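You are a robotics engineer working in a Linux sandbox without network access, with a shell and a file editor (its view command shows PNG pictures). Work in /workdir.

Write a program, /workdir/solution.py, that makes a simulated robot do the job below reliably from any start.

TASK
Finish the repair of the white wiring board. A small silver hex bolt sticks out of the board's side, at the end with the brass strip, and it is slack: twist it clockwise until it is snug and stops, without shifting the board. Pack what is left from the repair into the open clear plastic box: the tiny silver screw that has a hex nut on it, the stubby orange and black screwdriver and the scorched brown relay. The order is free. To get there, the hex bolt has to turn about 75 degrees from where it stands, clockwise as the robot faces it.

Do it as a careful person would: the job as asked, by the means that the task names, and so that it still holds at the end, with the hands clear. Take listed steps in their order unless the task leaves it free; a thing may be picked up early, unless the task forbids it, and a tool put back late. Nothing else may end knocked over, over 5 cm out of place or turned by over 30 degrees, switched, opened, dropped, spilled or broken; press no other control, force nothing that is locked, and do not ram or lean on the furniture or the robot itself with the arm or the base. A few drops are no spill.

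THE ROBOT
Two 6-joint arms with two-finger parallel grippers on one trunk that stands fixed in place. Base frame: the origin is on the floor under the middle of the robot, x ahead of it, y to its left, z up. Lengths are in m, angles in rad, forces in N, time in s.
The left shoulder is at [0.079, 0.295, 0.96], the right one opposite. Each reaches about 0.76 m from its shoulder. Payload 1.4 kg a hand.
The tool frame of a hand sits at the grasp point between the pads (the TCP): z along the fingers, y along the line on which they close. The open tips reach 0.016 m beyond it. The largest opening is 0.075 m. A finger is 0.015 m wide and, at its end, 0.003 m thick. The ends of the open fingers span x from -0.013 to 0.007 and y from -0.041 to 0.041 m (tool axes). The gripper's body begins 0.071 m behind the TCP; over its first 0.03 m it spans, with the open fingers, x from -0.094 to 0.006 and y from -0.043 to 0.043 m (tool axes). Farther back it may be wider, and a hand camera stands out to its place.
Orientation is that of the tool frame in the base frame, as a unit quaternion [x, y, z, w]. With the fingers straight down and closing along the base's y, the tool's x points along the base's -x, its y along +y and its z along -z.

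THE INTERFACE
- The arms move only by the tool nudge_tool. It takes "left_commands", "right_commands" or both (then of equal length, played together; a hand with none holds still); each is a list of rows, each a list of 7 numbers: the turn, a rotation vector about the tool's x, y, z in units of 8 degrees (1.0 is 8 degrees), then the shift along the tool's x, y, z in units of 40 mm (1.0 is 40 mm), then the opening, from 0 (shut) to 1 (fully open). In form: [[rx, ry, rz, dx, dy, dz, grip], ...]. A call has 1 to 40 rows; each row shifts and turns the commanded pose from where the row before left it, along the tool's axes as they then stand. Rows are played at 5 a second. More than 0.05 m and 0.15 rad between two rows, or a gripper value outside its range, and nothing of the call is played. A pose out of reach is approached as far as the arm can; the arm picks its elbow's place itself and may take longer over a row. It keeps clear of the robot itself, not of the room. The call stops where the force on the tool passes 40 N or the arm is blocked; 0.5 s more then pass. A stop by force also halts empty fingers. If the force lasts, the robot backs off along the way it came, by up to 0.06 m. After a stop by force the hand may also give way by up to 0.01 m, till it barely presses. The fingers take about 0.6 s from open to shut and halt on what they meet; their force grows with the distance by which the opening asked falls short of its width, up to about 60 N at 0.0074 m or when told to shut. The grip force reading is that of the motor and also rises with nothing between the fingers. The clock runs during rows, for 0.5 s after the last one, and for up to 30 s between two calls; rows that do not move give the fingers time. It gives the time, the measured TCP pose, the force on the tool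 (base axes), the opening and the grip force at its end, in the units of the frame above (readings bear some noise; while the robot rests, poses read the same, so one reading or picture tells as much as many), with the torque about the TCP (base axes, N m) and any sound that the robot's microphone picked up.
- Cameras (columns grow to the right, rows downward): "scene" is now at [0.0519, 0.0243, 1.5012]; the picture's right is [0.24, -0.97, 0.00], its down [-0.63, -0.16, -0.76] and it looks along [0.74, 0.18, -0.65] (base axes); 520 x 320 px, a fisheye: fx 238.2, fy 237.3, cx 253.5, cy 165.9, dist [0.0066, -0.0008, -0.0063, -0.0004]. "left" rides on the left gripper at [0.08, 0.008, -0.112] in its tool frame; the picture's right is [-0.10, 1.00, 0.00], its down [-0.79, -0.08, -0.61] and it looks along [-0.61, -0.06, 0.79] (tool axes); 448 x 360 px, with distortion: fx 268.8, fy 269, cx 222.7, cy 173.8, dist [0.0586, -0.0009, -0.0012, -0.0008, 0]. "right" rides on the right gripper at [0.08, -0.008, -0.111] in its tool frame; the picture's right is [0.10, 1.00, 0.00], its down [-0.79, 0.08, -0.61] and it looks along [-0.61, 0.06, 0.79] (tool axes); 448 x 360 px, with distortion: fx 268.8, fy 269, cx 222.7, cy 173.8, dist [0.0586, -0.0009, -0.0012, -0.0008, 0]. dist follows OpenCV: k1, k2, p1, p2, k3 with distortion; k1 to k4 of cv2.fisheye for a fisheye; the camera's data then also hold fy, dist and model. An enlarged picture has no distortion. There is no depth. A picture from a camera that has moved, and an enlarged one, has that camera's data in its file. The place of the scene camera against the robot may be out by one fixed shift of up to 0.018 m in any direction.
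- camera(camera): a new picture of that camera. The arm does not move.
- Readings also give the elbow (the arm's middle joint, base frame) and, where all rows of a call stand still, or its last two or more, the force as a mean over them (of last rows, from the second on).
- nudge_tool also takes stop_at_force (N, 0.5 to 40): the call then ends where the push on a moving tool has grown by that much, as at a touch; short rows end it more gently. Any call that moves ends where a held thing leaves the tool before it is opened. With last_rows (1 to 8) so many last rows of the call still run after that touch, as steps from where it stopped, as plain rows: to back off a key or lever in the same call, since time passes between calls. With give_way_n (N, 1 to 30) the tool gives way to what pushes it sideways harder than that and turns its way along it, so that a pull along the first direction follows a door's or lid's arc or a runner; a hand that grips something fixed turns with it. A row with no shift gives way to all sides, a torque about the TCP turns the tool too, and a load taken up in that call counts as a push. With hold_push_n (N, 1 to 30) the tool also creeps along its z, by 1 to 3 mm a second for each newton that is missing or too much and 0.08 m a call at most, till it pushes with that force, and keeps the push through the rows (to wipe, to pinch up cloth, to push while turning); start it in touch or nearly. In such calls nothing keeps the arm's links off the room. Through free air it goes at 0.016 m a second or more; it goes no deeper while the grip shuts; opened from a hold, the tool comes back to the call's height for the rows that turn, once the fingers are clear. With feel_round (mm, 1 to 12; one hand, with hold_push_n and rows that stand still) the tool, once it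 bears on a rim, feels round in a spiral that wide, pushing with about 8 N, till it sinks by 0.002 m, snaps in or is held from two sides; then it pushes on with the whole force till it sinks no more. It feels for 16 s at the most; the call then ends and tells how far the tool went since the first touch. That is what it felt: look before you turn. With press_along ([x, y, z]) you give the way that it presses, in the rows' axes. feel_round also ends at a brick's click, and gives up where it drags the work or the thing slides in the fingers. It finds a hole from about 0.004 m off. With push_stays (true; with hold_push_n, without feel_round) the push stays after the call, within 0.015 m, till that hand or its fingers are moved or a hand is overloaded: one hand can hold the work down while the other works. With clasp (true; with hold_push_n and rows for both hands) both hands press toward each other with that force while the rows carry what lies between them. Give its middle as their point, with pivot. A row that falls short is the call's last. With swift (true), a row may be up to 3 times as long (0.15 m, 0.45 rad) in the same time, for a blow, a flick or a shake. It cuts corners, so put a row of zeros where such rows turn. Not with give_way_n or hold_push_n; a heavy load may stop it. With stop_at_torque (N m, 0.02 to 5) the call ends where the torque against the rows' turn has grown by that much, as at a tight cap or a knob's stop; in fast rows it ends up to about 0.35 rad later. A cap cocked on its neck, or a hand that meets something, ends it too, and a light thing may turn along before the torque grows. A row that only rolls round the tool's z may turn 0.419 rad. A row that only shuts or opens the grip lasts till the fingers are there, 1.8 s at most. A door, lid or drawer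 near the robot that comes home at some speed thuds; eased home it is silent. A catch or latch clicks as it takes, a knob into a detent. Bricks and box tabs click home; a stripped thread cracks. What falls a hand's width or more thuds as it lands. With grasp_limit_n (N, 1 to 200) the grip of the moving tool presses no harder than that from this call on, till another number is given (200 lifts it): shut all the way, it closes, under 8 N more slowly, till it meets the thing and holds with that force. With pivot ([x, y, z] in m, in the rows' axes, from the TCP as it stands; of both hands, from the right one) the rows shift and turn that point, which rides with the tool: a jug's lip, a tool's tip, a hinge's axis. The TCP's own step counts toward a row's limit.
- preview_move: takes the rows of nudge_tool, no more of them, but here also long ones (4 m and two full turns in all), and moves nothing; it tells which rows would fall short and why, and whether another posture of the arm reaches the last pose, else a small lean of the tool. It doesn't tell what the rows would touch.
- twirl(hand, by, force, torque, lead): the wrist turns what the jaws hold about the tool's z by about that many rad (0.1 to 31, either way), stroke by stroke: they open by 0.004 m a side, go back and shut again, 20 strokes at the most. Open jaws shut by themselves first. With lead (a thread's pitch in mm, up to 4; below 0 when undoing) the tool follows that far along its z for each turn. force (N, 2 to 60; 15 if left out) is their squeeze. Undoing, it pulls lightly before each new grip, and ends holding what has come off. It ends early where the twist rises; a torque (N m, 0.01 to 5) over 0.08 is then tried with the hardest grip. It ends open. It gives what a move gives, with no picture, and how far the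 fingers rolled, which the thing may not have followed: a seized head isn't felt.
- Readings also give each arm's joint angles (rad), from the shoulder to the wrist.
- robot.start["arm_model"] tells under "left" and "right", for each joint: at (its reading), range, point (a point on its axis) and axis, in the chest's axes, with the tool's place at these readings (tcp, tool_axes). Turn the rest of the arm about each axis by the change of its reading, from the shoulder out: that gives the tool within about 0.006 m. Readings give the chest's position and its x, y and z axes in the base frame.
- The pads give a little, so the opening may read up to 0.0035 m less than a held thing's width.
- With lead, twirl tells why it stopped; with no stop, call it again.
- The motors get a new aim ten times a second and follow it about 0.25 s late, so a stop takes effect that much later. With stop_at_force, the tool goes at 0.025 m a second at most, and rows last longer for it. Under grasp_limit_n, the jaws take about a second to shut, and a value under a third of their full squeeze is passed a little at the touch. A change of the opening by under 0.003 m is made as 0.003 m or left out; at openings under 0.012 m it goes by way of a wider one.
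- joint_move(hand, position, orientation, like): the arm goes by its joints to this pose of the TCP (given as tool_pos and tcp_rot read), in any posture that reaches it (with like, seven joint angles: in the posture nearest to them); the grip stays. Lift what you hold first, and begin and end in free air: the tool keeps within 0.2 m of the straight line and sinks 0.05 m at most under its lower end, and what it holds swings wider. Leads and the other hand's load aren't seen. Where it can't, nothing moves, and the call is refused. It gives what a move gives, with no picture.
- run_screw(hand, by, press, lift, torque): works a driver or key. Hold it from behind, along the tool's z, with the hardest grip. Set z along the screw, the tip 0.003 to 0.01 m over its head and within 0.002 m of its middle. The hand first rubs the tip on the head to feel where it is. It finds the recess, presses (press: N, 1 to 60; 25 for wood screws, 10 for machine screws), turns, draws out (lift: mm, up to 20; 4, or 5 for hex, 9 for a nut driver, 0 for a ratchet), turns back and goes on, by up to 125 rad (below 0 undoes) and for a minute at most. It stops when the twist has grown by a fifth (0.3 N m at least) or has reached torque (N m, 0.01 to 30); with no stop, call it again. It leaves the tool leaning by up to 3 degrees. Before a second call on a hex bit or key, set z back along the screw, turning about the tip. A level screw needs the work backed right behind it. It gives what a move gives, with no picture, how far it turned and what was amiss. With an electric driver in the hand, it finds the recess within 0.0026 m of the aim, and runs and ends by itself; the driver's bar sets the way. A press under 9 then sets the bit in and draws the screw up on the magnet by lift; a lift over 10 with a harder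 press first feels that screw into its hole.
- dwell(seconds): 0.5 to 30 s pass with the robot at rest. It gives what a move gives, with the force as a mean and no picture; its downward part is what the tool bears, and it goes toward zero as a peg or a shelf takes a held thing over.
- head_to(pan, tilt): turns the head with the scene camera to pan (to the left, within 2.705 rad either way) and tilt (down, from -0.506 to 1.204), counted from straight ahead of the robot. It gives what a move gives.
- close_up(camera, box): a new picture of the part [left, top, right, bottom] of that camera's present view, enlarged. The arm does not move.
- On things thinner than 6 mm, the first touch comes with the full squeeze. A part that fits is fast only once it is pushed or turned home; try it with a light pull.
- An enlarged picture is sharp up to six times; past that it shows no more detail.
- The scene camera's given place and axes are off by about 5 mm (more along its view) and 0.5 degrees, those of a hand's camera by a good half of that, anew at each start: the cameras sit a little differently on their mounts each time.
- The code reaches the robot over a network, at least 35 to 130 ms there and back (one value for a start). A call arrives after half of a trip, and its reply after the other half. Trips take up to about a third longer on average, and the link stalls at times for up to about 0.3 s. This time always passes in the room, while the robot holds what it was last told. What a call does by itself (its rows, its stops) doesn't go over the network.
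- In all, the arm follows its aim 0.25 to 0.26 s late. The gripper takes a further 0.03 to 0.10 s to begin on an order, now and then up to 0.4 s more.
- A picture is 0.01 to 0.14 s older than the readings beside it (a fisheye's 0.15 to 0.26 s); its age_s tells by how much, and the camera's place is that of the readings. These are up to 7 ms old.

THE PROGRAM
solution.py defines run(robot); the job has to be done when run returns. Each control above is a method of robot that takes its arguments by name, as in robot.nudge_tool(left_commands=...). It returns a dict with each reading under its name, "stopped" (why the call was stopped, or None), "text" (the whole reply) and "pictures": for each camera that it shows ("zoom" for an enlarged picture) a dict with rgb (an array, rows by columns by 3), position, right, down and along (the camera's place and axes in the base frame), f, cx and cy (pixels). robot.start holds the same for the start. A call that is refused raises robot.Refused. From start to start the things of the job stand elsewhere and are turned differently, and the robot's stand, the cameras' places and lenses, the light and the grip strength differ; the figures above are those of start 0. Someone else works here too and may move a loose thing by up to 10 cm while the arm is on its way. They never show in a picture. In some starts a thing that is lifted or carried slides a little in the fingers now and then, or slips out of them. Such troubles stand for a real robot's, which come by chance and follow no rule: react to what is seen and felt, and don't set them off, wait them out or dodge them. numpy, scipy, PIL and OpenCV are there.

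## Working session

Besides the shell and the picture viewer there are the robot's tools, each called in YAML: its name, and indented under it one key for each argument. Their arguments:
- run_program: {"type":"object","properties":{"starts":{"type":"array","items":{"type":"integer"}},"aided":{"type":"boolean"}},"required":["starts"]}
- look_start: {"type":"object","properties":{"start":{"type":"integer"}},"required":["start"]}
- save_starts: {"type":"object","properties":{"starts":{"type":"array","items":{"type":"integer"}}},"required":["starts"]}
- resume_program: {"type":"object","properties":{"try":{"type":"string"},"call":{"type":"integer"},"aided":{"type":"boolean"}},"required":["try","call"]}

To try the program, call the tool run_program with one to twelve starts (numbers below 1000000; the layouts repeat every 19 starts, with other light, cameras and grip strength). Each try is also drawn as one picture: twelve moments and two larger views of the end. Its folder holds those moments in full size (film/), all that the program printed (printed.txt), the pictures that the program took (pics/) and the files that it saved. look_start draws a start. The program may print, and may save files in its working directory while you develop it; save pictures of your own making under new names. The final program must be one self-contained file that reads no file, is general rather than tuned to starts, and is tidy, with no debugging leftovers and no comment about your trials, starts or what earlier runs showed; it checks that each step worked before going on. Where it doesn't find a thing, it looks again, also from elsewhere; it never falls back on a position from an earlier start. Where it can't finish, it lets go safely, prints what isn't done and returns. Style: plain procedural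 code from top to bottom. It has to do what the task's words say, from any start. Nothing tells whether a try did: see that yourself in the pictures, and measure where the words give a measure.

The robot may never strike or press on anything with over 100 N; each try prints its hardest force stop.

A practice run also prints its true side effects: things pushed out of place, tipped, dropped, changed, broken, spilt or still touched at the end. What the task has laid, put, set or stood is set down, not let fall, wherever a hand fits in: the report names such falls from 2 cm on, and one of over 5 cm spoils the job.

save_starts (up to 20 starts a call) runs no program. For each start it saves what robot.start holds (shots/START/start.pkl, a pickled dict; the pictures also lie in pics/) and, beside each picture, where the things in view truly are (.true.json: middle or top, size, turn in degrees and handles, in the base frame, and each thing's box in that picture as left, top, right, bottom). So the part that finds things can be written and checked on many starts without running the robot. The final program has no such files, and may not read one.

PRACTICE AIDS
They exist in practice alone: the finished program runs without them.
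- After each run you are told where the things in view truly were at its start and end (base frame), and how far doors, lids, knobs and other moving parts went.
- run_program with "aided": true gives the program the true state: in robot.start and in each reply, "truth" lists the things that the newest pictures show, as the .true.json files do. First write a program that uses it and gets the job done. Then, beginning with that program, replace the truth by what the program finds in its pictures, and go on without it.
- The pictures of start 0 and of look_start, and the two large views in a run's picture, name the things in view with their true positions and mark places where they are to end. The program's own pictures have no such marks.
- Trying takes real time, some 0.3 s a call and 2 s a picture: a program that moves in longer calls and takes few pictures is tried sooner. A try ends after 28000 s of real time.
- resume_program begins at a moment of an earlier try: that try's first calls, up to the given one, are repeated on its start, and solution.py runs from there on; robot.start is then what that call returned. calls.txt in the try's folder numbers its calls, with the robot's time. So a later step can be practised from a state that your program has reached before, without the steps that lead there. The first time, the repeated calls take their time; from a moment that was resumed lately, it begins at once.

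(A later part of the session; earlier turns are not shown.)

View /workdir/v/a.png

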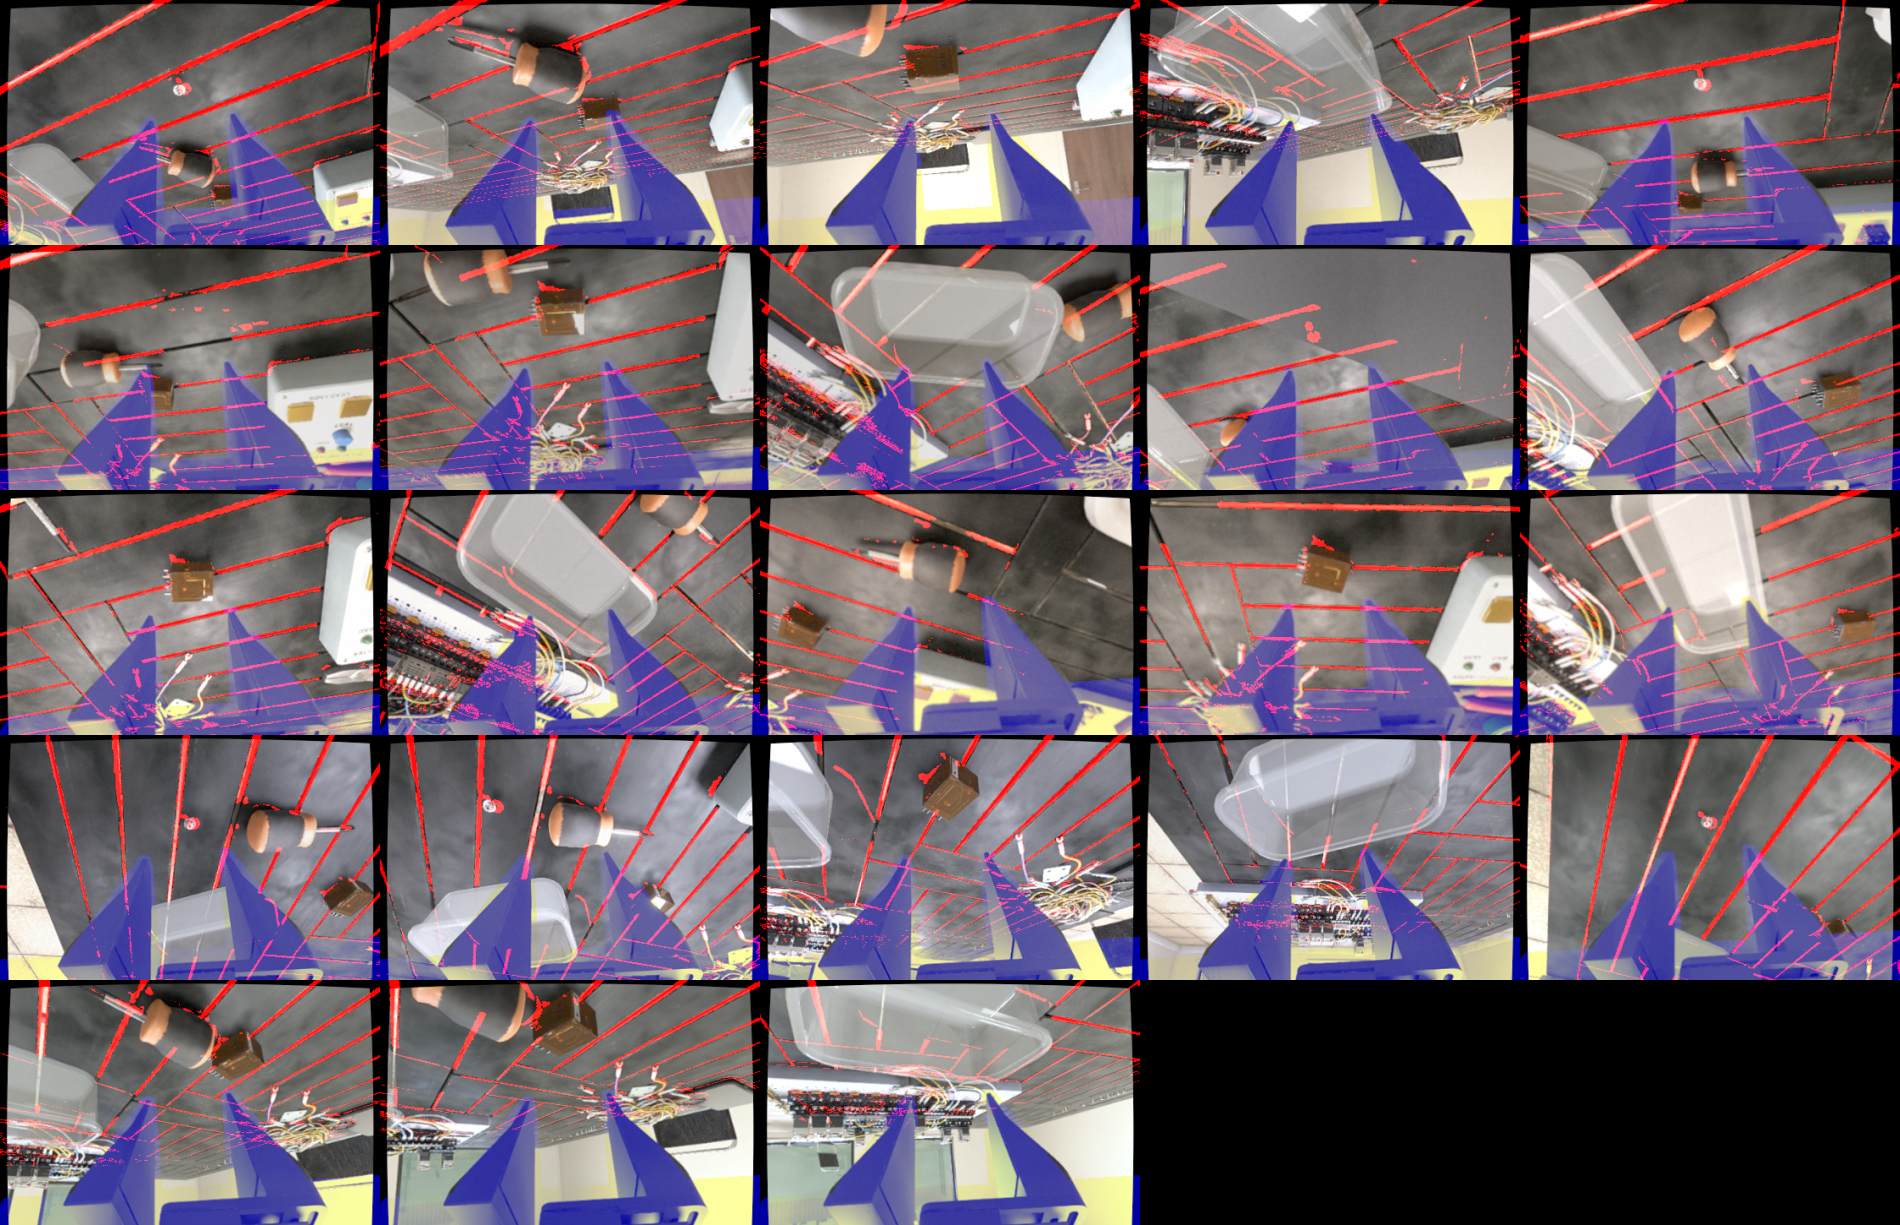

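```bash
cd /workdir && wc -l p*.py && cat p1_base.py
```

```text
  137 p1_base.py
  156 p2_plan.py
  120 p3_pic.py
   59 p4_bolt_see.py
  174 p5_see.py
  125 p7_bolt.py
  771 total
"""Tighten the hex bolt of the wiring board and pack the leftovers into the clear box."""
import cv2
import numpy as np
from scipy import ndimage, optimize
from scipy.spatial.transform import Rotation

UP = np.array([0.0, 0.0, 1.0])
DOWNWARD = np.diag([-1.0, 1.0, -1.0])
SIDE = {"left": 1, "right": -1}
FULL_OPENING = 0.075
TIP = 0.016

# The arm: link lengths, and the ranges of bearing, shoulder, elbow bend, wrist pitch, wrist yaw and roll.
UPPER_ARM, FOREARM, WRIST, WRIST_RADIUS = 0.264, 0.2522, 0.074, 0.042
WRIST_IN_TOOL = np.array([-0.0435, 0.0, -0.1665])
JOINT_LOW = np.array([-2.5, -1.53, -1.0, -1.535, -1.535, -2.059])
JOINT_HIGH = np.array([2.5, 2.059, 2.81, 1.535, 1.535, 2.059])


class Failed(Exception):
    """A step did not work out."""


# ---------------------------------------------------------------- geometry

def turn(vector):
    return Rotation.from_rotvec(vector).as_matrix()


def turn_vector(matrix):
    return Rotation.from_matrix(matrix).as_rotvec()


def heading(yaw):
    return np.array([np.cos(yaw), np.sin(yaw), 0.0])


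def attitude(yaw, pitch, slope):
    """Tool axes with the fingers leaning toward yaw by pitch and the closing line sloping by slope."""
    angles = np.stack(np.broadcast_arrays(yaw, slope, -np.asarray(pitch)), -1)
    return Rotation.from_euler("ZXY", angles).as_matrix() @ DOWNWARD


def shoulder(hand):
    return np.array([0.06, 0.3 * SIDE[hand], 0.96])


def joints_of(hand, pos, axes):
    """Joint angles for tool poses, and how far the two long links have to span."""
    wrist = pos + axes @ WRIST_IN_TOOL - shoulder(hand)
    bearing = np.arctan2(wrist[..., 1], wrist[..., 0])
    local = turn(-bearing[..., None] * UP) @ axes
    pitch = np.arctan2(local[..., 0, 2], local[..., 2, 2]) % (2 * np.pi)
    out = np.hypot(wrist[..., 0], wrist[..., 1]) - 0.02 - WRIST * np.sin(pitch)
    rise = wrist[..., 2] - WRIST * np.cos(pitch)
    span = np.hypot(out, rise)
    bend = np.arccos(np.clip((span ** 2 - UPPER_ARM ** 2 - FOREARM ** 2) / (2 * UPPER_ARM * FOREARM), -1, 1))
    lean = np.arctan2(out, rise) - np.arctan2(FOREARM * np.sin(bend), UPPER_ARM + FOREARM * np.cos(bend))
    yaw = -np.arcsin(np.clip(local[..., 1, 2], -1, 1))
    roll = np.arctan2(local[..., 1, 0], local[..., 1, 1])
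    return np.stack([bearing, lean, bend + 0.24, pitch - lean - bend - 0.24, yaw, roll], -1), span


def poses_of(hand, joints):
    """Tool poses for rows of joint angles."""
    bearing, lean, elbow, wrist, yaw, roll = joints.T
    fore, pitch = lean + elbow - 0.24, lean + elbow + wrist
    out = 0.02 + UPPER_ARM * np.sin(lean) + FOREARM * np.sin(fore) + WRIST * np.sin(pitch)
    rise = UPPER_ARM * np.cos(lean) + FOREARM * np.cos(fore) + WRIST * np.cos(pitch)
    axes = turn(bearing[:, None] * UP) @ Rotation.from_euler("YXZ", np.c_[pitch, yaw, roll]).as_matrix()
    pos = shoulder(hand) + np.c_[out * np.cos(bearing), out * np.sin(bearing), rise] - axes @ WRIST_IN_TOOL
    return pos, axes


# ---------------------------------------------------------------- moving

def read_pose(job, hand):
    reply = job["reply"]
    return np.array(reply[hand + "_tool_pos"]), Rotation.from_quat(reply[hand + "_tcp_rot"]).as_matrix()


def true_pose(job, hand):
    """The tool's pose in the frame of the table map, by the error that was last measured."""
    pos, axes = read_pose(job, hand)
    shift, twist = job["error"][hand]
    return pos + shift, axes @ twist


def as_read(job, hand, pos, axes):
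    """What the arm has to read for the tool to be truly at this pose."""
    shift, twist = job["error"][hand]
    return pos - shift, axes @ twist.T


def rows_through(job, hand, poses, step):
    """Rows that lead from the present pose through the given read poses."""
    pos, axes = read_pose(job, hand)
    grip = job["opening"][hand] / FULL_OPENING
    rows = []
    for goal, goal_axes in poses:
        twist = turn_vector(axes.T @ goal_axes)
        count = int(max(np.linalg.norm(goal - pos) / step, np.linalg.norm(twist) / (3 * step))) + 1
        for i in range(count):
            shift = (axes @ turn(twist * i / count)).T @ (goal - pos) / count
            rows.append([*(twist / count / np.radians(8)).tolist(), *(shift / 0.04).tolist(), grip])
        pos, axes = goal, goal_axes
    return rows


def play(job, hand, rows, **options):
    """Plays rows; tells whether all of them ran."""
    for first in range(0, len(rows), 40):
        job["reply"] = job["robot"].nudge_tool(**{hand + "_commands": rows[first:first + 40]}, **options)
        if job["reply"]["stopped"]:
            return False
    return True


def move(job, hand, pos, axes, within=0.003, tries=3, step=0.02, **options):
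    """Goes straight to a true pose and works off what friction and sag leave over."""
    goal = as_read(job, hand, pos, axes)
    for _ in range(tries):
        if not play(job, hand, rows_through(job, hand, [goal], step), **options):
            return False
        now, now_axes = read_pose(job, hand)
        if np.linalg.norm(now - goal[0]) < within and np.linalg.norm(turn_vector(now_axes.T @ goal[1])) < 0.03:
            break
    return np.linalg.norm(now - goal[0]) < within + 0.006


def set_opening(job, hand, width, **options):
    """Opens or shuts the fingers; gives the opening that they reach."""
    job["opening"][hand] = float(np.clip(width, 0, FULL_OPENING))
    play(job, hand, [[0, 0, 0, 0, 0, 0, job["opening"][hand] / FULL_OPENING]] * 2, **options)
    return job["reply"][hand + "_grip_width"]
```

```bash
cd /workdir && cat p2_plan.py p3_pic.py
```

```text
# ---------------------------------------------------------------- keeping clear

# A finger's outline: height along the tool's z, the x of its sloping edge, and its thickness.
FINGER = [(0.016, -0.004, 0.003), (0.006, -0.014, 0.0045), (-0.004, -0.023, 0.006), (-0.014, -0.033, 0.0075),
          (-0.024, -0.043, 0.012), (-0.033, -0.052, 0.015), (-0.042, -0.065, 0.017), (-0.055, -0.09, 0.021),
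          (-0.07, -0.094, 0.021)]
PLATE = (np.array([0.0, 0.0, 0.825]), 0.0, np.array([0.16, 0.42, 0.025]))
BOX_HALF, BOX_HEIGHT, BOX_CORNER = np.array([0.081, 0.045]), 0.061, 0.024
BOX_FLOOR_HALF, BOX_LIP, BOX_BOTTOM = np.array([0.069, 0.033]), 0.005, 0.003
CLUTTER_HEIGHT = 0.06
NO_LOAD = np.zeros((0, 3))
MAP_CORNER, MAP_CELL, MAP_SHAPE = np.array([0.05, -0.65]), 0.001, (1050, 1500)


def finger_points(opening):
    return np.array([[x, side * (opening / 2 + thick), z] for z, back, thick in FINGER
                     for x in (0.006, back) for side in (-1, 1)])


def body_points(hand):
    """Points on the gripper's body, the camera and its boom."""
    body = [[x, y, z] for x in (-0.094, -0.044, 0.006) for y in (-0.043, 0.0, 0.043) for z in (-0.075, -0.1)]
    camera = [[0.088 + x, 0.009 * SIDE[hand] + y, -0.122 + z] for y in (-0.015, 0.015)
              for x, z in ((-0.019, 0), (0.019, 0), (0, -0.019), (0, 0.019))]
    boom = [[x, 0.005 * SIDE[hand], -0.113] for x in (0.015, 0.035, 0.055)]
    motor = [[-0.0435 + x, y, -0.17] for x, y in ((-0.035, 0), (0.035, 0), (0, -0.035), (0, 0.035))]
    return np.array(body + camera + boom + motor)


def placed(points, pos, axes):
    return pos[..., None, :] + points @ np.swapaxes(axes, -1, -2)


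def outside(*gaps):
    """Signed distance from a solid, given the signed gaps along its square axes."""
    return np.sqrt(sum(np.maximum(gap, 0) ** 2 for gap in gaps)) + np.minimum(np.maximum.reduce(gaps), 0)


def block_distance(points, block):
    centre, yaw, half = block
    return outside(*np.moveaxis(np.abs((points - centre) @ turn(yaw * UP)) - half, -1, 0))


def board_blocks(job):
    """The table, the board, its brass strip and its fittings, as seen from the bolt's head."""
    head, yaw = job["board"]
    spans = [((0.02, 1.0), (-0.45, 1.2), (-0.06, -0.009)), ((0.0175, 0.42), (-0.23, 0.02), (-0.009, 0.009)),
             ((0.032, 0.048), (-0.23, 0.012), (0, 0.023)), ((0.055, 0.42), (-0.23, -0.01), (0, 0.04)),
             ((0.055, 0.42), (-0.22, -0.038), (0, 0.076)), ((0.16, 0.38), (0, 0.06), (0, 0.035))]
    return [(head + turn(yaw * UP) @ np.mean(span, 1), yaw, np.diff(span)[:, 0] / 2) for span in spans]


def bolt_block(job):
    head, yaw = job["board"]
    return head + 0.008 * heading(yaw), yaw, np.array([0.01, 0.006, 0.006])


def box_block(job):
    centre, yaw = job["box"]
    return centre + UP * BOX_HEIGHT / 2, yaw, np.append(BOX_HALF, BOX_HEIGHT / 2)


def room_distance(job, hand, points, blocks):
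    """Distance of points from the blocks, the robot's own plate and the other things on the table."""
    gaps = [block_distance(points, block) for block in blocks]
    gaps.append(block_distance(points - job["error"][hand][0], PLATE))
    cells = np.clip(np.round((points[..., :2] - MAP_CORNER) / MAP_CELL).astype(int), 0, np.array(MAP_SHAPE) - 1)
    gaps.append(outside(job["clutter"][cells[..., 0], cells[..., 1]], points[..., 2] - job["table"] - CLUTTER_HEIGHT))
    return np.minimum.reduce(gaps).min(-1)


def pit_distance(job, points):
    """Distance of points from the walls of the box, for points that belong inside or above it."""
    centre, yaw = job["box"]
    local = (points - centre) @ turn(yaw * UP)
    rise = np.clip(local[..., 2:] / BOX_HEIGHT, 0, 1)
    gaps = np.abs(local[..., :2]) - BOX_FLOOR_HALF - rise * (BOX_HALF - BOX_LIP - BOX_FLOOR_HALF) + 0.015
    return outside(0.015 - outside(gaps[..., 0], gaps[..., 1]), local[..., 2] - BOX_HEIGHT).min(-1)


def shortfall(value, wanted):
    """Zero where the value is as large as wanted, one where it is zero, and growing fast beyond."""
    return np.maximum(1 - value / wanted, 0) ** 2


def arm_cost(job, hand, pos, axes):
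    """Grows as true poses come near the ends of the arm's reach and joints, or bring the wrist to the plate."""
    pos, axes = as_read(job, hand, pos, axes)
    joints, span = joints_of(hand, pos, axes)
    slack, room = UPPER_ARM + FOREARM - span, np.minimum(joints - JOINT_LOW, JOINT_HIGH - joints).min(-1)
    wrist = block_distance(pos + axes @ WRIST_IN_TOOL, PLATE) - WRIST_RADIUS
    return (0.5 * shortfall(slack, 0.03) + 4 * shortfall(slack, 0.004) + 4 * shortfall(room, 0.15)
            + 4 * shortfall(wrist, 0.015))


def search(cost, low, high, rng, count=2500, rounds=7):
    """Finds a low value of cost(rows of parameters) by sampling ever closer round the best ones."""
    low, high = np.array(low, float), np.array(high, float)
    pool = rng.uniform(low, high, (count, len(low)))
    values = cost(pool)
    for i in range(rounds):
        best = np.argsort(values)[:max(24 >> i, 3)]
        spread = (high - low) * 0.12 * 0.68 ** i
        fresh = np.clip(rng.normal(pool[rng.choice(best, count // 6)], spread), low, high)
        pool, values = np.r_[pool[best], fresh], np.r_[values[best], cost(fresh)]
    return pool[values.argmin()], values.min()


def plan_way(job, hand, pos, axes, load):
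    """Read poses of a bowed way in joint space to a true pose, clear of everything known."""
    first, last = joints_of(hand, *read_pose(job, hand))[0], joints_of(hand, *as_read(job, hand, pos, axes))[0]
    points = np.r_[finger_points(job["opening"][hand]), body_points(hand), load]
    blocks = board_blocks(job) + [box_block(job), bolt_block(job)]
    shift, twist = job["error"][hand]
    waves = np.arange(1, 8)

    def way(bows, count):
        phase = np.linspace(0, np.pi, count)[:, None]
        shapes = np.sin(phase) * np.sin(waves * phase) / waves ** 1.5
        return first + (0.5 - 0.5 * np.cos(phase)) * (last - first) + shapes @ bows.reshape(-1, 6), shapes

    def judge(joints):
        at, at_axes = poses_of(hand, joints)
        gap = room_distance(job, hand, placed(points, at + shift, at_axes @ twist), blocks)
        return gap, arm_cost(job, hand, at + shift, at_axes @ twist)

    def cost(bows):
        joints, shapes = way(bows, 44)
        gap, strain = judge((joints + 0.003 * np.eye(7, 6, -1)[:, None]).reshape(-1, 6))
        parts = (shortfall(gap, 0.035) + 4 * shortfall(gap, 0.013) + strain).reshape(7, -1)
        total = 1 + parts[0].sum() + bows @ bows
        return np.log(total), ((shapes.T @ (parts[1:] - parts[0]).T).ravel() / 0.003 + 2 * bows) / total

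    for attempt in range(25):
        bows = job["rng"].normal(0, min(0.15 * attempt, 0.6), 6 * len(waves))
        bows = optimize.minimize(cost, bows, jac=True, method="L-BFGS-B", options={"maxfun": 120, "ftol": 3e-4}).x
        joints = way(bows, 400)[0]
        gap, strain = judge(joints)
        if gap.min() > min(gap[0], gap[-1], 0.012) - 0.003 and strain.max() < max(strain[0], strain[-1]) + 2:
            note('way', attempt, gap.min() * 1000, strain.max(), np.abs(np.diff(joints, axis=0)).sum(0))
            return poses_of(hand, joints)
    raise Failed("no clear way for the %s hand" % hand)


def travel(job, hand, pos, axes, load=NO_LOAD, step=0.03):
    """Takes the hand to a true pose round whatever is in the way."""
    at, at_axes = plan_way(job, hand, pos, axes, load)
    length = np.maximum(np.linalg.norm(np.diff(at, axis=0), axis=1),
                        np.linalg.norm(turn_vector(at_axes[1:] @ at_axes[:-1].swapaxes(1, 2)), axis=1) / 3)
    ease = np.minimum(np.cumsum(length), np.cumsum(length[::-1])[::-1])
    count = np.cumsum(length / np.minimum(0.008 + 0.3 * ease, 0.8 * step))
    marks = np.r_[np.nonzero(np.diff(np.floor(count)))[0] + 1, -1]
    rows = rows_through(job, hand, list(zip(at[marks], at_axes[marks])), step)
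    return play(job, hand, rows) and move(job, hand, pos, axes, tries=2)


# ---------------------------------------------------------------- pictures

# The outline of a finger's straight edge near its tip, as thickness and height.
FINGER_OUTLINE = np.array([[0.0, 0.002], [0.0, 0.0153], [0.0026, 0.016], [0.0075, -0.0105], [0.0135, -0.024]])


def view_of(picture):
    return {"rgb": picture["rgb"].astype(np.float32), "pos": np.array(picture["position"]), "f": picture["f"],
            "axes": np.c_[picture["right"], picture["down"], picture["along"]],
            "centre": np.array([picture["cx"], picture["cy"]])}


def posed(view, pos, axes):
    """The view of a hand's camera with the tool at this pose."""
    return {**view, "pos": pos + axes @ view["pos"], "axes": axes @ view["axes"]}


def project(view, points):
    local = (points - view["pos"]) @ view["axes"]
    return local[..., :2] / np.maximum(local[..., 2:], 0.001) * view["f"] + view["centre"]


def rays(view, pixels):
    return np.insert((pixels - view["centre"]) / view["f"], 2, 1.0, -1) @ view["axes"].T


def on_level(view, pixels, height):
    """Where the rays of these pixels meet a level plane."""
    way = rays(view, pixels)
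    return view["pos"] + way * (height - view["pos"][2]) / np.minimum(way[..., 2:], -0.01)


def sample(image, pixels):
    flat = pixels.reshape(-1, pixels.shape[-2], 2).astype(np.float32)
    return cv2.remap(image, flat, None, cv2.INTER_LINEAR).reshape(pixels.shape[:-1] + image.shape[2:])


def blur(image, sigma):
    return cv2.GaussianBlur(image.astype(np.float32), (0, 0), sigma)


def disc(size):
    return cv2.getStructuringElement(cv2.MORPH_ELLIPSE, (size, size))


def grow(mask, size):
    return cv2.dilate(mask.astype(np.uint8), disc(size)) > 0


def along_outline(corners, count):
    """Points along each side of a plane outline, and the unit vectors across it."""
    sides = np.diff(corners, axis=0)
    points = corners[:-1, None] + sides[:, None] * np.linspace(0.1, 0.9, count)[:, None]
    across = sides[:, ::-1] * [1, -1] / np.linalg.norm(sides, axis=1, keepdims=True)
    return points.reshape(-1, 2), np.repeat(across, count, 0)


def contrast(view, image, points, across):
    """How much a picture changes across each of these points."""
    change = sample(image, project(view, points + across)) - sample(image, project(view, points - across))
    return np.linalg.norm(change, axis=-1)


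def take(job, camera, middle, width):
    """An enlarged picture round a pixel of the camera's present view."""
    size, span = ((520, 320), (width, width)) if camera == "scene" else ((448, 360), (width, 0.8 * width))
    corner = np.clip(np.array(middle) - np.array(span) / 2, 0, np.array(size) - span)
    box = np.round(np.r_[corner, corner + span]).astype(int).tolist()
    return view_of(job["robot"].close_up(camera=camera, box=box)["pictures"]["zoom"])


def look(job, hand, point=None, width=448):
    """A picture from a hand's camera, aimed at a point, and placed where the hand is believed to be."""
    eye = posed(job["eye"][hand], *true_pose(job, hand))
    middle = eye["centre"] if point is None else project(eye, point)
    return {**take(job, hand, middle, width), "pos": eye["pos"], "axes": eye["axes"]}


def fit_mount(views, openings, rng):
    """How far a camera sits off its given place, from the finger tips in its pictures; and how sure that is."""
    flat, across = along_outline(FINGER_OUTLINE, 7)

    def cost(shifts, reach):
        total = 0
        for view, opening in zip(views, openings):
            image = blur(np.log(view["rgb"] + 20), 1500 * reach)
            for side in (-1, 1):
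                points = np.c_[np.full(len(flat), 0.006), side * (flat[:, 0] + opening / 2), flat[:, 1]]
                step = np.c_[np.zeros(len(flat)), side * across[:, 0], across[:, 1]] * reach
                total += np.tanh(contrast(view, image, points - shifts[:, None], step) / 0.6).mean(1)
        return -total / (2 * len(views))

    rough = search(lambda shifts: cost(shifts, 0.0009), [-0.016] * 3, [0.016] * 3, rng, 12000)[0]
    shift, value = search(lambda shifts: cost(shifts, 0.0004), rough - 0.002, rough + 0.002, rng)
    return shift, -value


def park(job, hand, bearing=1.75):
    """Takes the hand to the robot's side, out of the scene camera's way."""
    yaw = bearing * SIDE[hand]
    return travel(job, hand, shoulder(hand) + 0.3 * heading(yaw) + 0.09 * UP, attitude(yaw, 0.9, 0.0), step=0.045)


def set_up_hand(job, hand):
    """Parks the hand and measures where its camera sits against its finger tips."""
    start = job["robot"].start
    pos, axes = read_pose({"reply": start}, hand)
    eye = posed(view_of(start["pictures"][hand]), -axes.T @ pos, axes.T)
    for bearing in (1.75, 1.2, 0.5):
        park(job, hand, bearing)
        views, openings = [], []
        for width in (0.07, 0.03):
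            openings.append(set_opening(job, hand, width))
            views.append({**take(job, hand, (226, 150), 200), "pos": eye["pos"], "axes": eye["axes"]})
        shift, sureness = fit_mount(views, openings, job["rng"])
        note('mount', hand, shift * 1000, sureness)
        if sureness > 0.6:
            job["eye"][hand] = {**eye, "pos": eye["pos"] + shift}
            return bearing == 1.75 or park(job, hand)
    raise Failed("the %s camera does not show its finger tips" % hand)
```

```bash
cd /workdir && cat p4_bolt_see.py p5_see.py
```

```text
# ---------------------------------------------------------------- seeing the bolt

HEAD_WIDTH, HEAD_FACE, HEAD_CHAMFER, HEAD_THICKNESS = 0.01, 0.0087, 0.0006, 0.004
BOARD_SIDE, BOARD_LEFT, BOARD_THICKNESS = 0.0175, 0.02, 0.018
SIXTH = np.pi / 3


def clockwise(yaw, angles):
    """Unit vectors square to the bolt: level and to the left at angle zero, then round clockwise."""
    angles = np.asarray(angles)[..., None]
    return np.cos(angles) * heading(yaw + np.pi / 2) + np.sin(angles) * UP


def find_hexagon(view, guess, yaw, reach, rng):
    """The middle of the bolt's head near a guess, the angle of its flats, and how well an even hexagon fits."""
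    way = (guess - view["pos"]) / np.linalg.norm(guess - view["pos"])
    frame = np.array([clockwise(yaw, 0), clockwise(yaw, np.pi / 2), way])
    sides = np.repeat(np.arange(6) * SIXTH, 4)
    slant = np.tile([-0.45, -0.15, 0.15, 0.45], 6)[:, None]
    image = blur(np.log(view["rgb"] + 20), 1.0)

    def rings(rows, widths, sunk=0.0):
        middle = (guess + rows[:, :3] @ frame + heading(yaw) * (sunk - HEAD_THICKNESS / 2))[:, None]
        outline = clockwise(yaw, rows[:, 3:] + sides) + slant * clockwise(yaw, rows[:, 3:] + sides + np.pi / 2)
        return [sample(image, project(view, middle + outline * width / 2)) for width in widths]

    def unlike(first, second):
        return np.tanh(np.linalg.norm(first - second, axis=-1) / 0.27).mean(1)

    def evenness(rows, margin):
        core, inner, outer = rings(rows, (0.4 * HEAD_FACE, HEAD_FACE - margin, HEAD_FACE + margin))
        colour = core.mean(1, keepdims=True)
        return unlike(core, colour) + unlike(inner, colour) - unlike(outer, colour)

    def sharpness(rows):
        return -sum(unlike(*rings(rows, (width - 0.0001, width + 0.0001), sunk))
                    for width, sunk in ((HEAD_FACE, 0.0), (HEAD_WIDTH, HEAD_CHAMFER)))

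    span = np.array([reach, reach, 0.012 + reach / 2, SIXTH])
    best = search(lambda rows: evenness(rows, 0.0018), -span, span, rng, int(3000 + 2e7 * reach ** 2))[0]
    span = np.array([0.001, 0.001, 0.02, 0.2])
    best, value = search(lambda rows: evenness(rows, 0.0006), best - span, best + span, rng)
    span = np.array([0.0004, 0.0004, 0.007, 0.12])
    best = search(sharpness, best - span, best + span, rng)[0]
    return guess + best[:3] @ frame, best[3], -value


def board_slope(view, head, yaw, rng):
    """The angle at which the board's lower edge shows beside the bolt."""
    image = blur(np.log(view["rgb"].mean(2) + 20), 1.2)
    lengths = np.linspace(-0.04, 0.012, 40)[:, None]

    def cost(rows):
        down = clockwise(yaw, rows[:, :1] - np.pi / 2)
        points = head + BOARD_SIDE * heading(yaw) + rows[:, 1:, None] * down + lengths * clockwise(yaw, rows[:, :1])
        above, below = (sample(image, project(view, points + down * gap)) for gap in (-0.0004, 0.0004))
        return -np.tanh(np.where(above * below > 0, above - below, 0)).mean(1)

    return search(cost, [-0.2, 0.004], [0.2, 0.014], rng)[0][0]
# ---------------------------------------------------------------- the table and the board

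TABLE = 0.705
BOARD_SIZE = np.array([0.4, 0.25])


def level_view(eye, corner, shape, height=TABLE):
    """A camera that looks straight down from the eye and shows a level plane cell by cell, x down and y across."""
    return {"pos": eye, "axes": np.array([[0.0, 1, 0], [1, 0, 0], [0, 0, -1]]), "f": (eye[2] - height) / MAP_CELL,
            "centre": (eye[:2] - corner)[::-1] / MAP_CELL, "rgb": np.zeros((*shape, 3), np.float32),
            "seen": np.zeros(shape, bool)}


def warp(image, view, onto):
    """An image of one view as another from the same place would show it."""
    def matrix(v):
        return np.array([[v["f"], 0, v["centre"][0]], [0, v["f"], v["centre"][1]], [0, 0, 1]]) @ v["axes"].T
    return cv2.warpPerspective(image.astype(np.float32), matrix(onto) @ np.linalg.inv(matrix(view)),
                               onto["seen"].shape[::-1])


def table_colour(rgb, seen):
    """The usual colour of the dark table top in a picture."""
    grey = rgb.mean(2)
    dull = seen & (np.ptp(rgb, axis=2) < 0.35 * grey + 4) & (grey > 10)
    return np.median(rgb[dull & (grey < 1.6 * np.percentile(grey[dull], 35))], axis=0)


def stitch(views):
    """One view from above out of several from the same place, with the table at a brightness of one."""
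    top = level_view(views[0]["pos"], MAP_CORNER, MAP_SHAPE)
    for view in views:
        rgb, seen = warp(view["rgb"], view, top), warp(np.ones(view["rgb"].shape[:2]), view, top) > 0.999
        both = seen & top["seen"] & (np.abs(rgb.mean(2) - 70) < 55)
        gain = np.median(top["rgb"][both].sum(1) / rgb[both].sum(1)) if both.sum() > 300 else 1.0
        top["rgb"][seen & ~top["seen"]] = gain * rgb[seen & ~top["seen"]]
        top["seen"] |= seen
    top["rgb"] /= table_colour(top["rgb"], top["seen"])
    return top


def hues(rgb):
    """How warm each pixel is, and where between red (0) and yellow (1)."""
    red, green, blue = np.moveaxis(blur(rgb, 0.8), -1, 0)
    return (red - blue) / (red + blue + 0.3), (green - blue) / np.maximum(red - blue, 0.05)


def laid(points, places):
    """Points of a thing for rows of places (x, y, yaw) on the table."""
    return placed(points, np.insert(places[:, :2], 2, TABLE, 1), turn(places[:, 2:3] * UP))


def find_board(top, rng):
    """The board's place (its bolt's x and y, its yaw), and how far off the camera's height is by its size."""
    near, left = BOARD_SIDE, BOARD_LEFT
    far, right = near + BOARD_SIZE[0], left - BOARD_SIZE[1]
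    flat, across = along_outline(np.array([[near, left], [near, right], [far, right], [far, left], [near, left]]), 25)
    edge, outward = np.insert(flat, 2, BOARD_THICKNESS, 1), np.insert(across, 2, 0.0, 1)
    brass = np.linspace([0.04, 0.0, 0.03], [0.04, -0.21, 0.03], 10)
    rail = np.linspace([0.09, -0.045, 0.04], [0.26, -0.045, 0.04], 8)
    light = np.log(top["rgb"] + 0.3)
    warmth, hue = hues(top["rgb"])
    pale = (light[..., 2] > 1.0) & (warmth < 0.03)
    yellow = (warmth > 0.15) & (hue > 0.5) & grow(pale, 21)
    parts = [(blur(pale, 5), (edge - 0.009 * outward)[::2]), (blur(yellow, 5), brass),
             (blur(top["seen"] & (light[..., 2] < 0.7), 5), np.r_[(edge + 0.018 * outward)[25::3], rail])]

    def rough(places):
        return -sum(sample(image, project(top, laid(points, places))).mean(1) for image, points in parts)

    place, value = min((search(rough, [0.2, -0.5, yaw - 0.4], [0.8, 0.4, yaw + 0.4], rng, 9000)
                        for yaw in np.linspace(-1.2, 1.2, 5)), key=lambda found: found[1])
    note('board', -value)
    if value > -1.6:
        raise Failed("the wiring board is not in the picture")
    facing = ((top["pos"] - laid(edge, place[None])[0]) * (outward @ turn(place[2] * UP).T)).sum(1) > 0
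    edge[facing, 2] = 0.0
    image = blur(light[..., 2] + 1.5 * (light[..., 2] - light[..., 0]), 1.0)

    def fine(rows):
        inner, outer = (sample(image, project(top, laid(edge + gap * outward, rows) - rows[:, 3:, None] * UP))
                        for gap in (-0.001, 0.001))
        return -np.tanh(inner - outer).mean(1)

    span = np.array([0.012, 0.012, 0.03, 0.035])
    best = search(fine, np.append(place, 0) - span, np.append(place, 0) + span, rng, 9000, 10)[0]
    return best[:3], best[3]


def standing_out(top):
    """Where something other than the bare table shows, and where the gaps between its slats do."""
    light = np.log(blur(top["rgb"].mean(2), 0.7) + 0.15)
    ground = cv2.medianBlur(np.clip(60 * light + 120, 0, 255).astype(np.uint8), 15) / 60 - 2
    tint = np.ptp(cv2.medianBlur(top["rgb"], 5), axis=2) / np.exp(light)
    things = cv2.morphologyEx(((light > 0.95) | ((tint > 0.45) & (light > -0.3))).astype(np.uint8), cv2.MORPH_OPEN,
                              disc(7)) > 0
    return things, (np.abs(light - ground) > 0.3) & ~grow(things | ~top["seen"], 13)


# ---------------------------------------------------------------- where a hand truly is

def hidden(job, hand, view, load):
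    """The part of a hand camera's picture that shows the gripper, what it holds, or the robot's plate."""
    pos, axes = true_pose(job, hand)
    fingers = finger_points(job["reply"][hand + "_grip_width"] + 0.0)
    inner = fingers * [1, 0, 1] + np.sign(fingers) * [0, 1, 0] * job["reply"][hand + "_grip_width"] / 2
    solids = [np.r_[fingers, inner][np.r_[fingers, inner][:, 1] * side > 0] for side in (-1, 1)]
    solids += [np.array([[x, y, z] for x in (-0.1, 0.006) for y in (-0.075, 0.075) for z in (-0.058, -0.12)]), load]
    mask = np.zeros(view["rgb"].shape[:2], np.uint8)
    for solid in filter(len, solids):
        cv2.fillConvexPoly(mask, cv2.convexHull(project(view, placed(solid, pos, axes)).astype(np.int32)), 1)
    return grow(mask, 9)


def from_above(job, hand, view, load=NO_LOAD, height=TABLE):
    """A hand camera's picture turned to look straight down, without the parts that don't show the table."""
    reach = min(2.6 * (view["pos"][2] - height), 0.42)
    top = level_view(view["pos"], view["pos"][:2] - reach, (int(2 * reach / MAP_CELL),) * 2, height)
    cells = on_level(top, np.moveaxis(np.indices(top["seen"].shape)[::-1], 0, -1), height) - view["pos"]
    top["seen"] = ((warp(~hidden(job, hand, view, load), view, top) > 0.999) & (cells @ view["axes"][:, 2] > 0.02)
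                   & (np.linalg.norm(cells[..., :2], axis=-1) < reach))
    top["seen"] &= ~behind_plate(job, hand, view["pos"], cells + view["pos"])
    top["rgb"] = warp(view["rgb"], view, top)
    top["rgb"] /= table_colour(top["rgb"], top["seen"])
    return top


def behind_plate(job, hand, eye, points):
    """Whether the robot's plate lies between an eye and points below it."""
    centre, _, half = PLATE
    shift = job["error"][hand][0]
    covered = False
    for level in (centre[2] + half[2], centre[2] - half[2]):
        part = (eye[..., 2:] - level - shift[2]) / (eye - points)[..., 2:]
        crossing = (eye + part * (points - eye) - shift)[..., :2]
        covered = covered | ((np.abs(crossing) < half[:2] + 0.012).all(-1) & (part[..., 0] > 0))
    return covered


def locate(job, hand, view, load=NO_LOAD):
    """Sets the hand's error so that the table's gaps in its picture lie on those of the map; gives the view."""
    top = from_above(job, hand, view, load)
    rows, columns = np.nonzero(standing_out(top)[1])
    if len(rows) < 300:
        return None
    pick = job["rng"].choice(len(rows), 500)
    spots = on_level(top, np.c_[columns[pick], rows[pick]], TABLE)
    hub = spots.mean(0)
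    (pos, axes), (read, read_axes) = true_pose(job, hand), read_pose(job, hand)

    def moved(changes, point):
        return hub + changes[:, :3] + turn(changes[:, 3:]) @ (point - hub)

    def cost(changes, lines, count):
        eye, way = moved(changes, view["pos"])[:, None], (spots[:count] - view["pos"]) @ turn(-changes[:, 3:])
        cells = ((eye + way * (TABLE - eye[..., 2:]) / way[..., 2:])[..., :2] - MAP_CORNER) / MAP_CELL
        doubt = (((moved(changes, pos) - pos) / job["doubt"]) ** 2).sum(1)
        twist = turn_vector(turn(changes[:, 3:]) @ axes @ read_axes.T)
        return 0.01 * (doubt + (twist ** 2).sum(1) / 0.07 ** 2) - sample(lines, cells[..., ::-1]).mean(1)

    span = np.r_[2.5 * job["doubt"] + 0.005, 0.14, 0.14, 0.12]
    found = []
    for _ in range(3):
        best = search(lambda changes: cost(changes, job["lines"][0], 150), -span, span, job["rng"], 7000)[0]
        near = np.array([0.006, 0.006, 0.005, 0.03, 0.03, 0.02])
        found.append(search(lambda changes: cost(changes, job["lines"][1], 500), best - near, best + near,
                            job["rng"], 1800, 12))
    best, value = min(found, key=lambda one: one[1])
    note('locate', np.array([-v for _, v in found]) * 100, (moved(best[None], pos)[0] - read) * 1000,
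         np.degrees(turn_vector(turn(best[3:]) @ axes @ read_axes.T)))
    if value > -0.3:
        return None
    job["error"][hand] = moved(best[None], pos)[0] - read, read_axes.T @ turn(best[3:]) @ axes
    return {**view, "pos": moved(best[None], view["pos"])[0], "axes": turn(best[3:]) @ view["axes"]}
```

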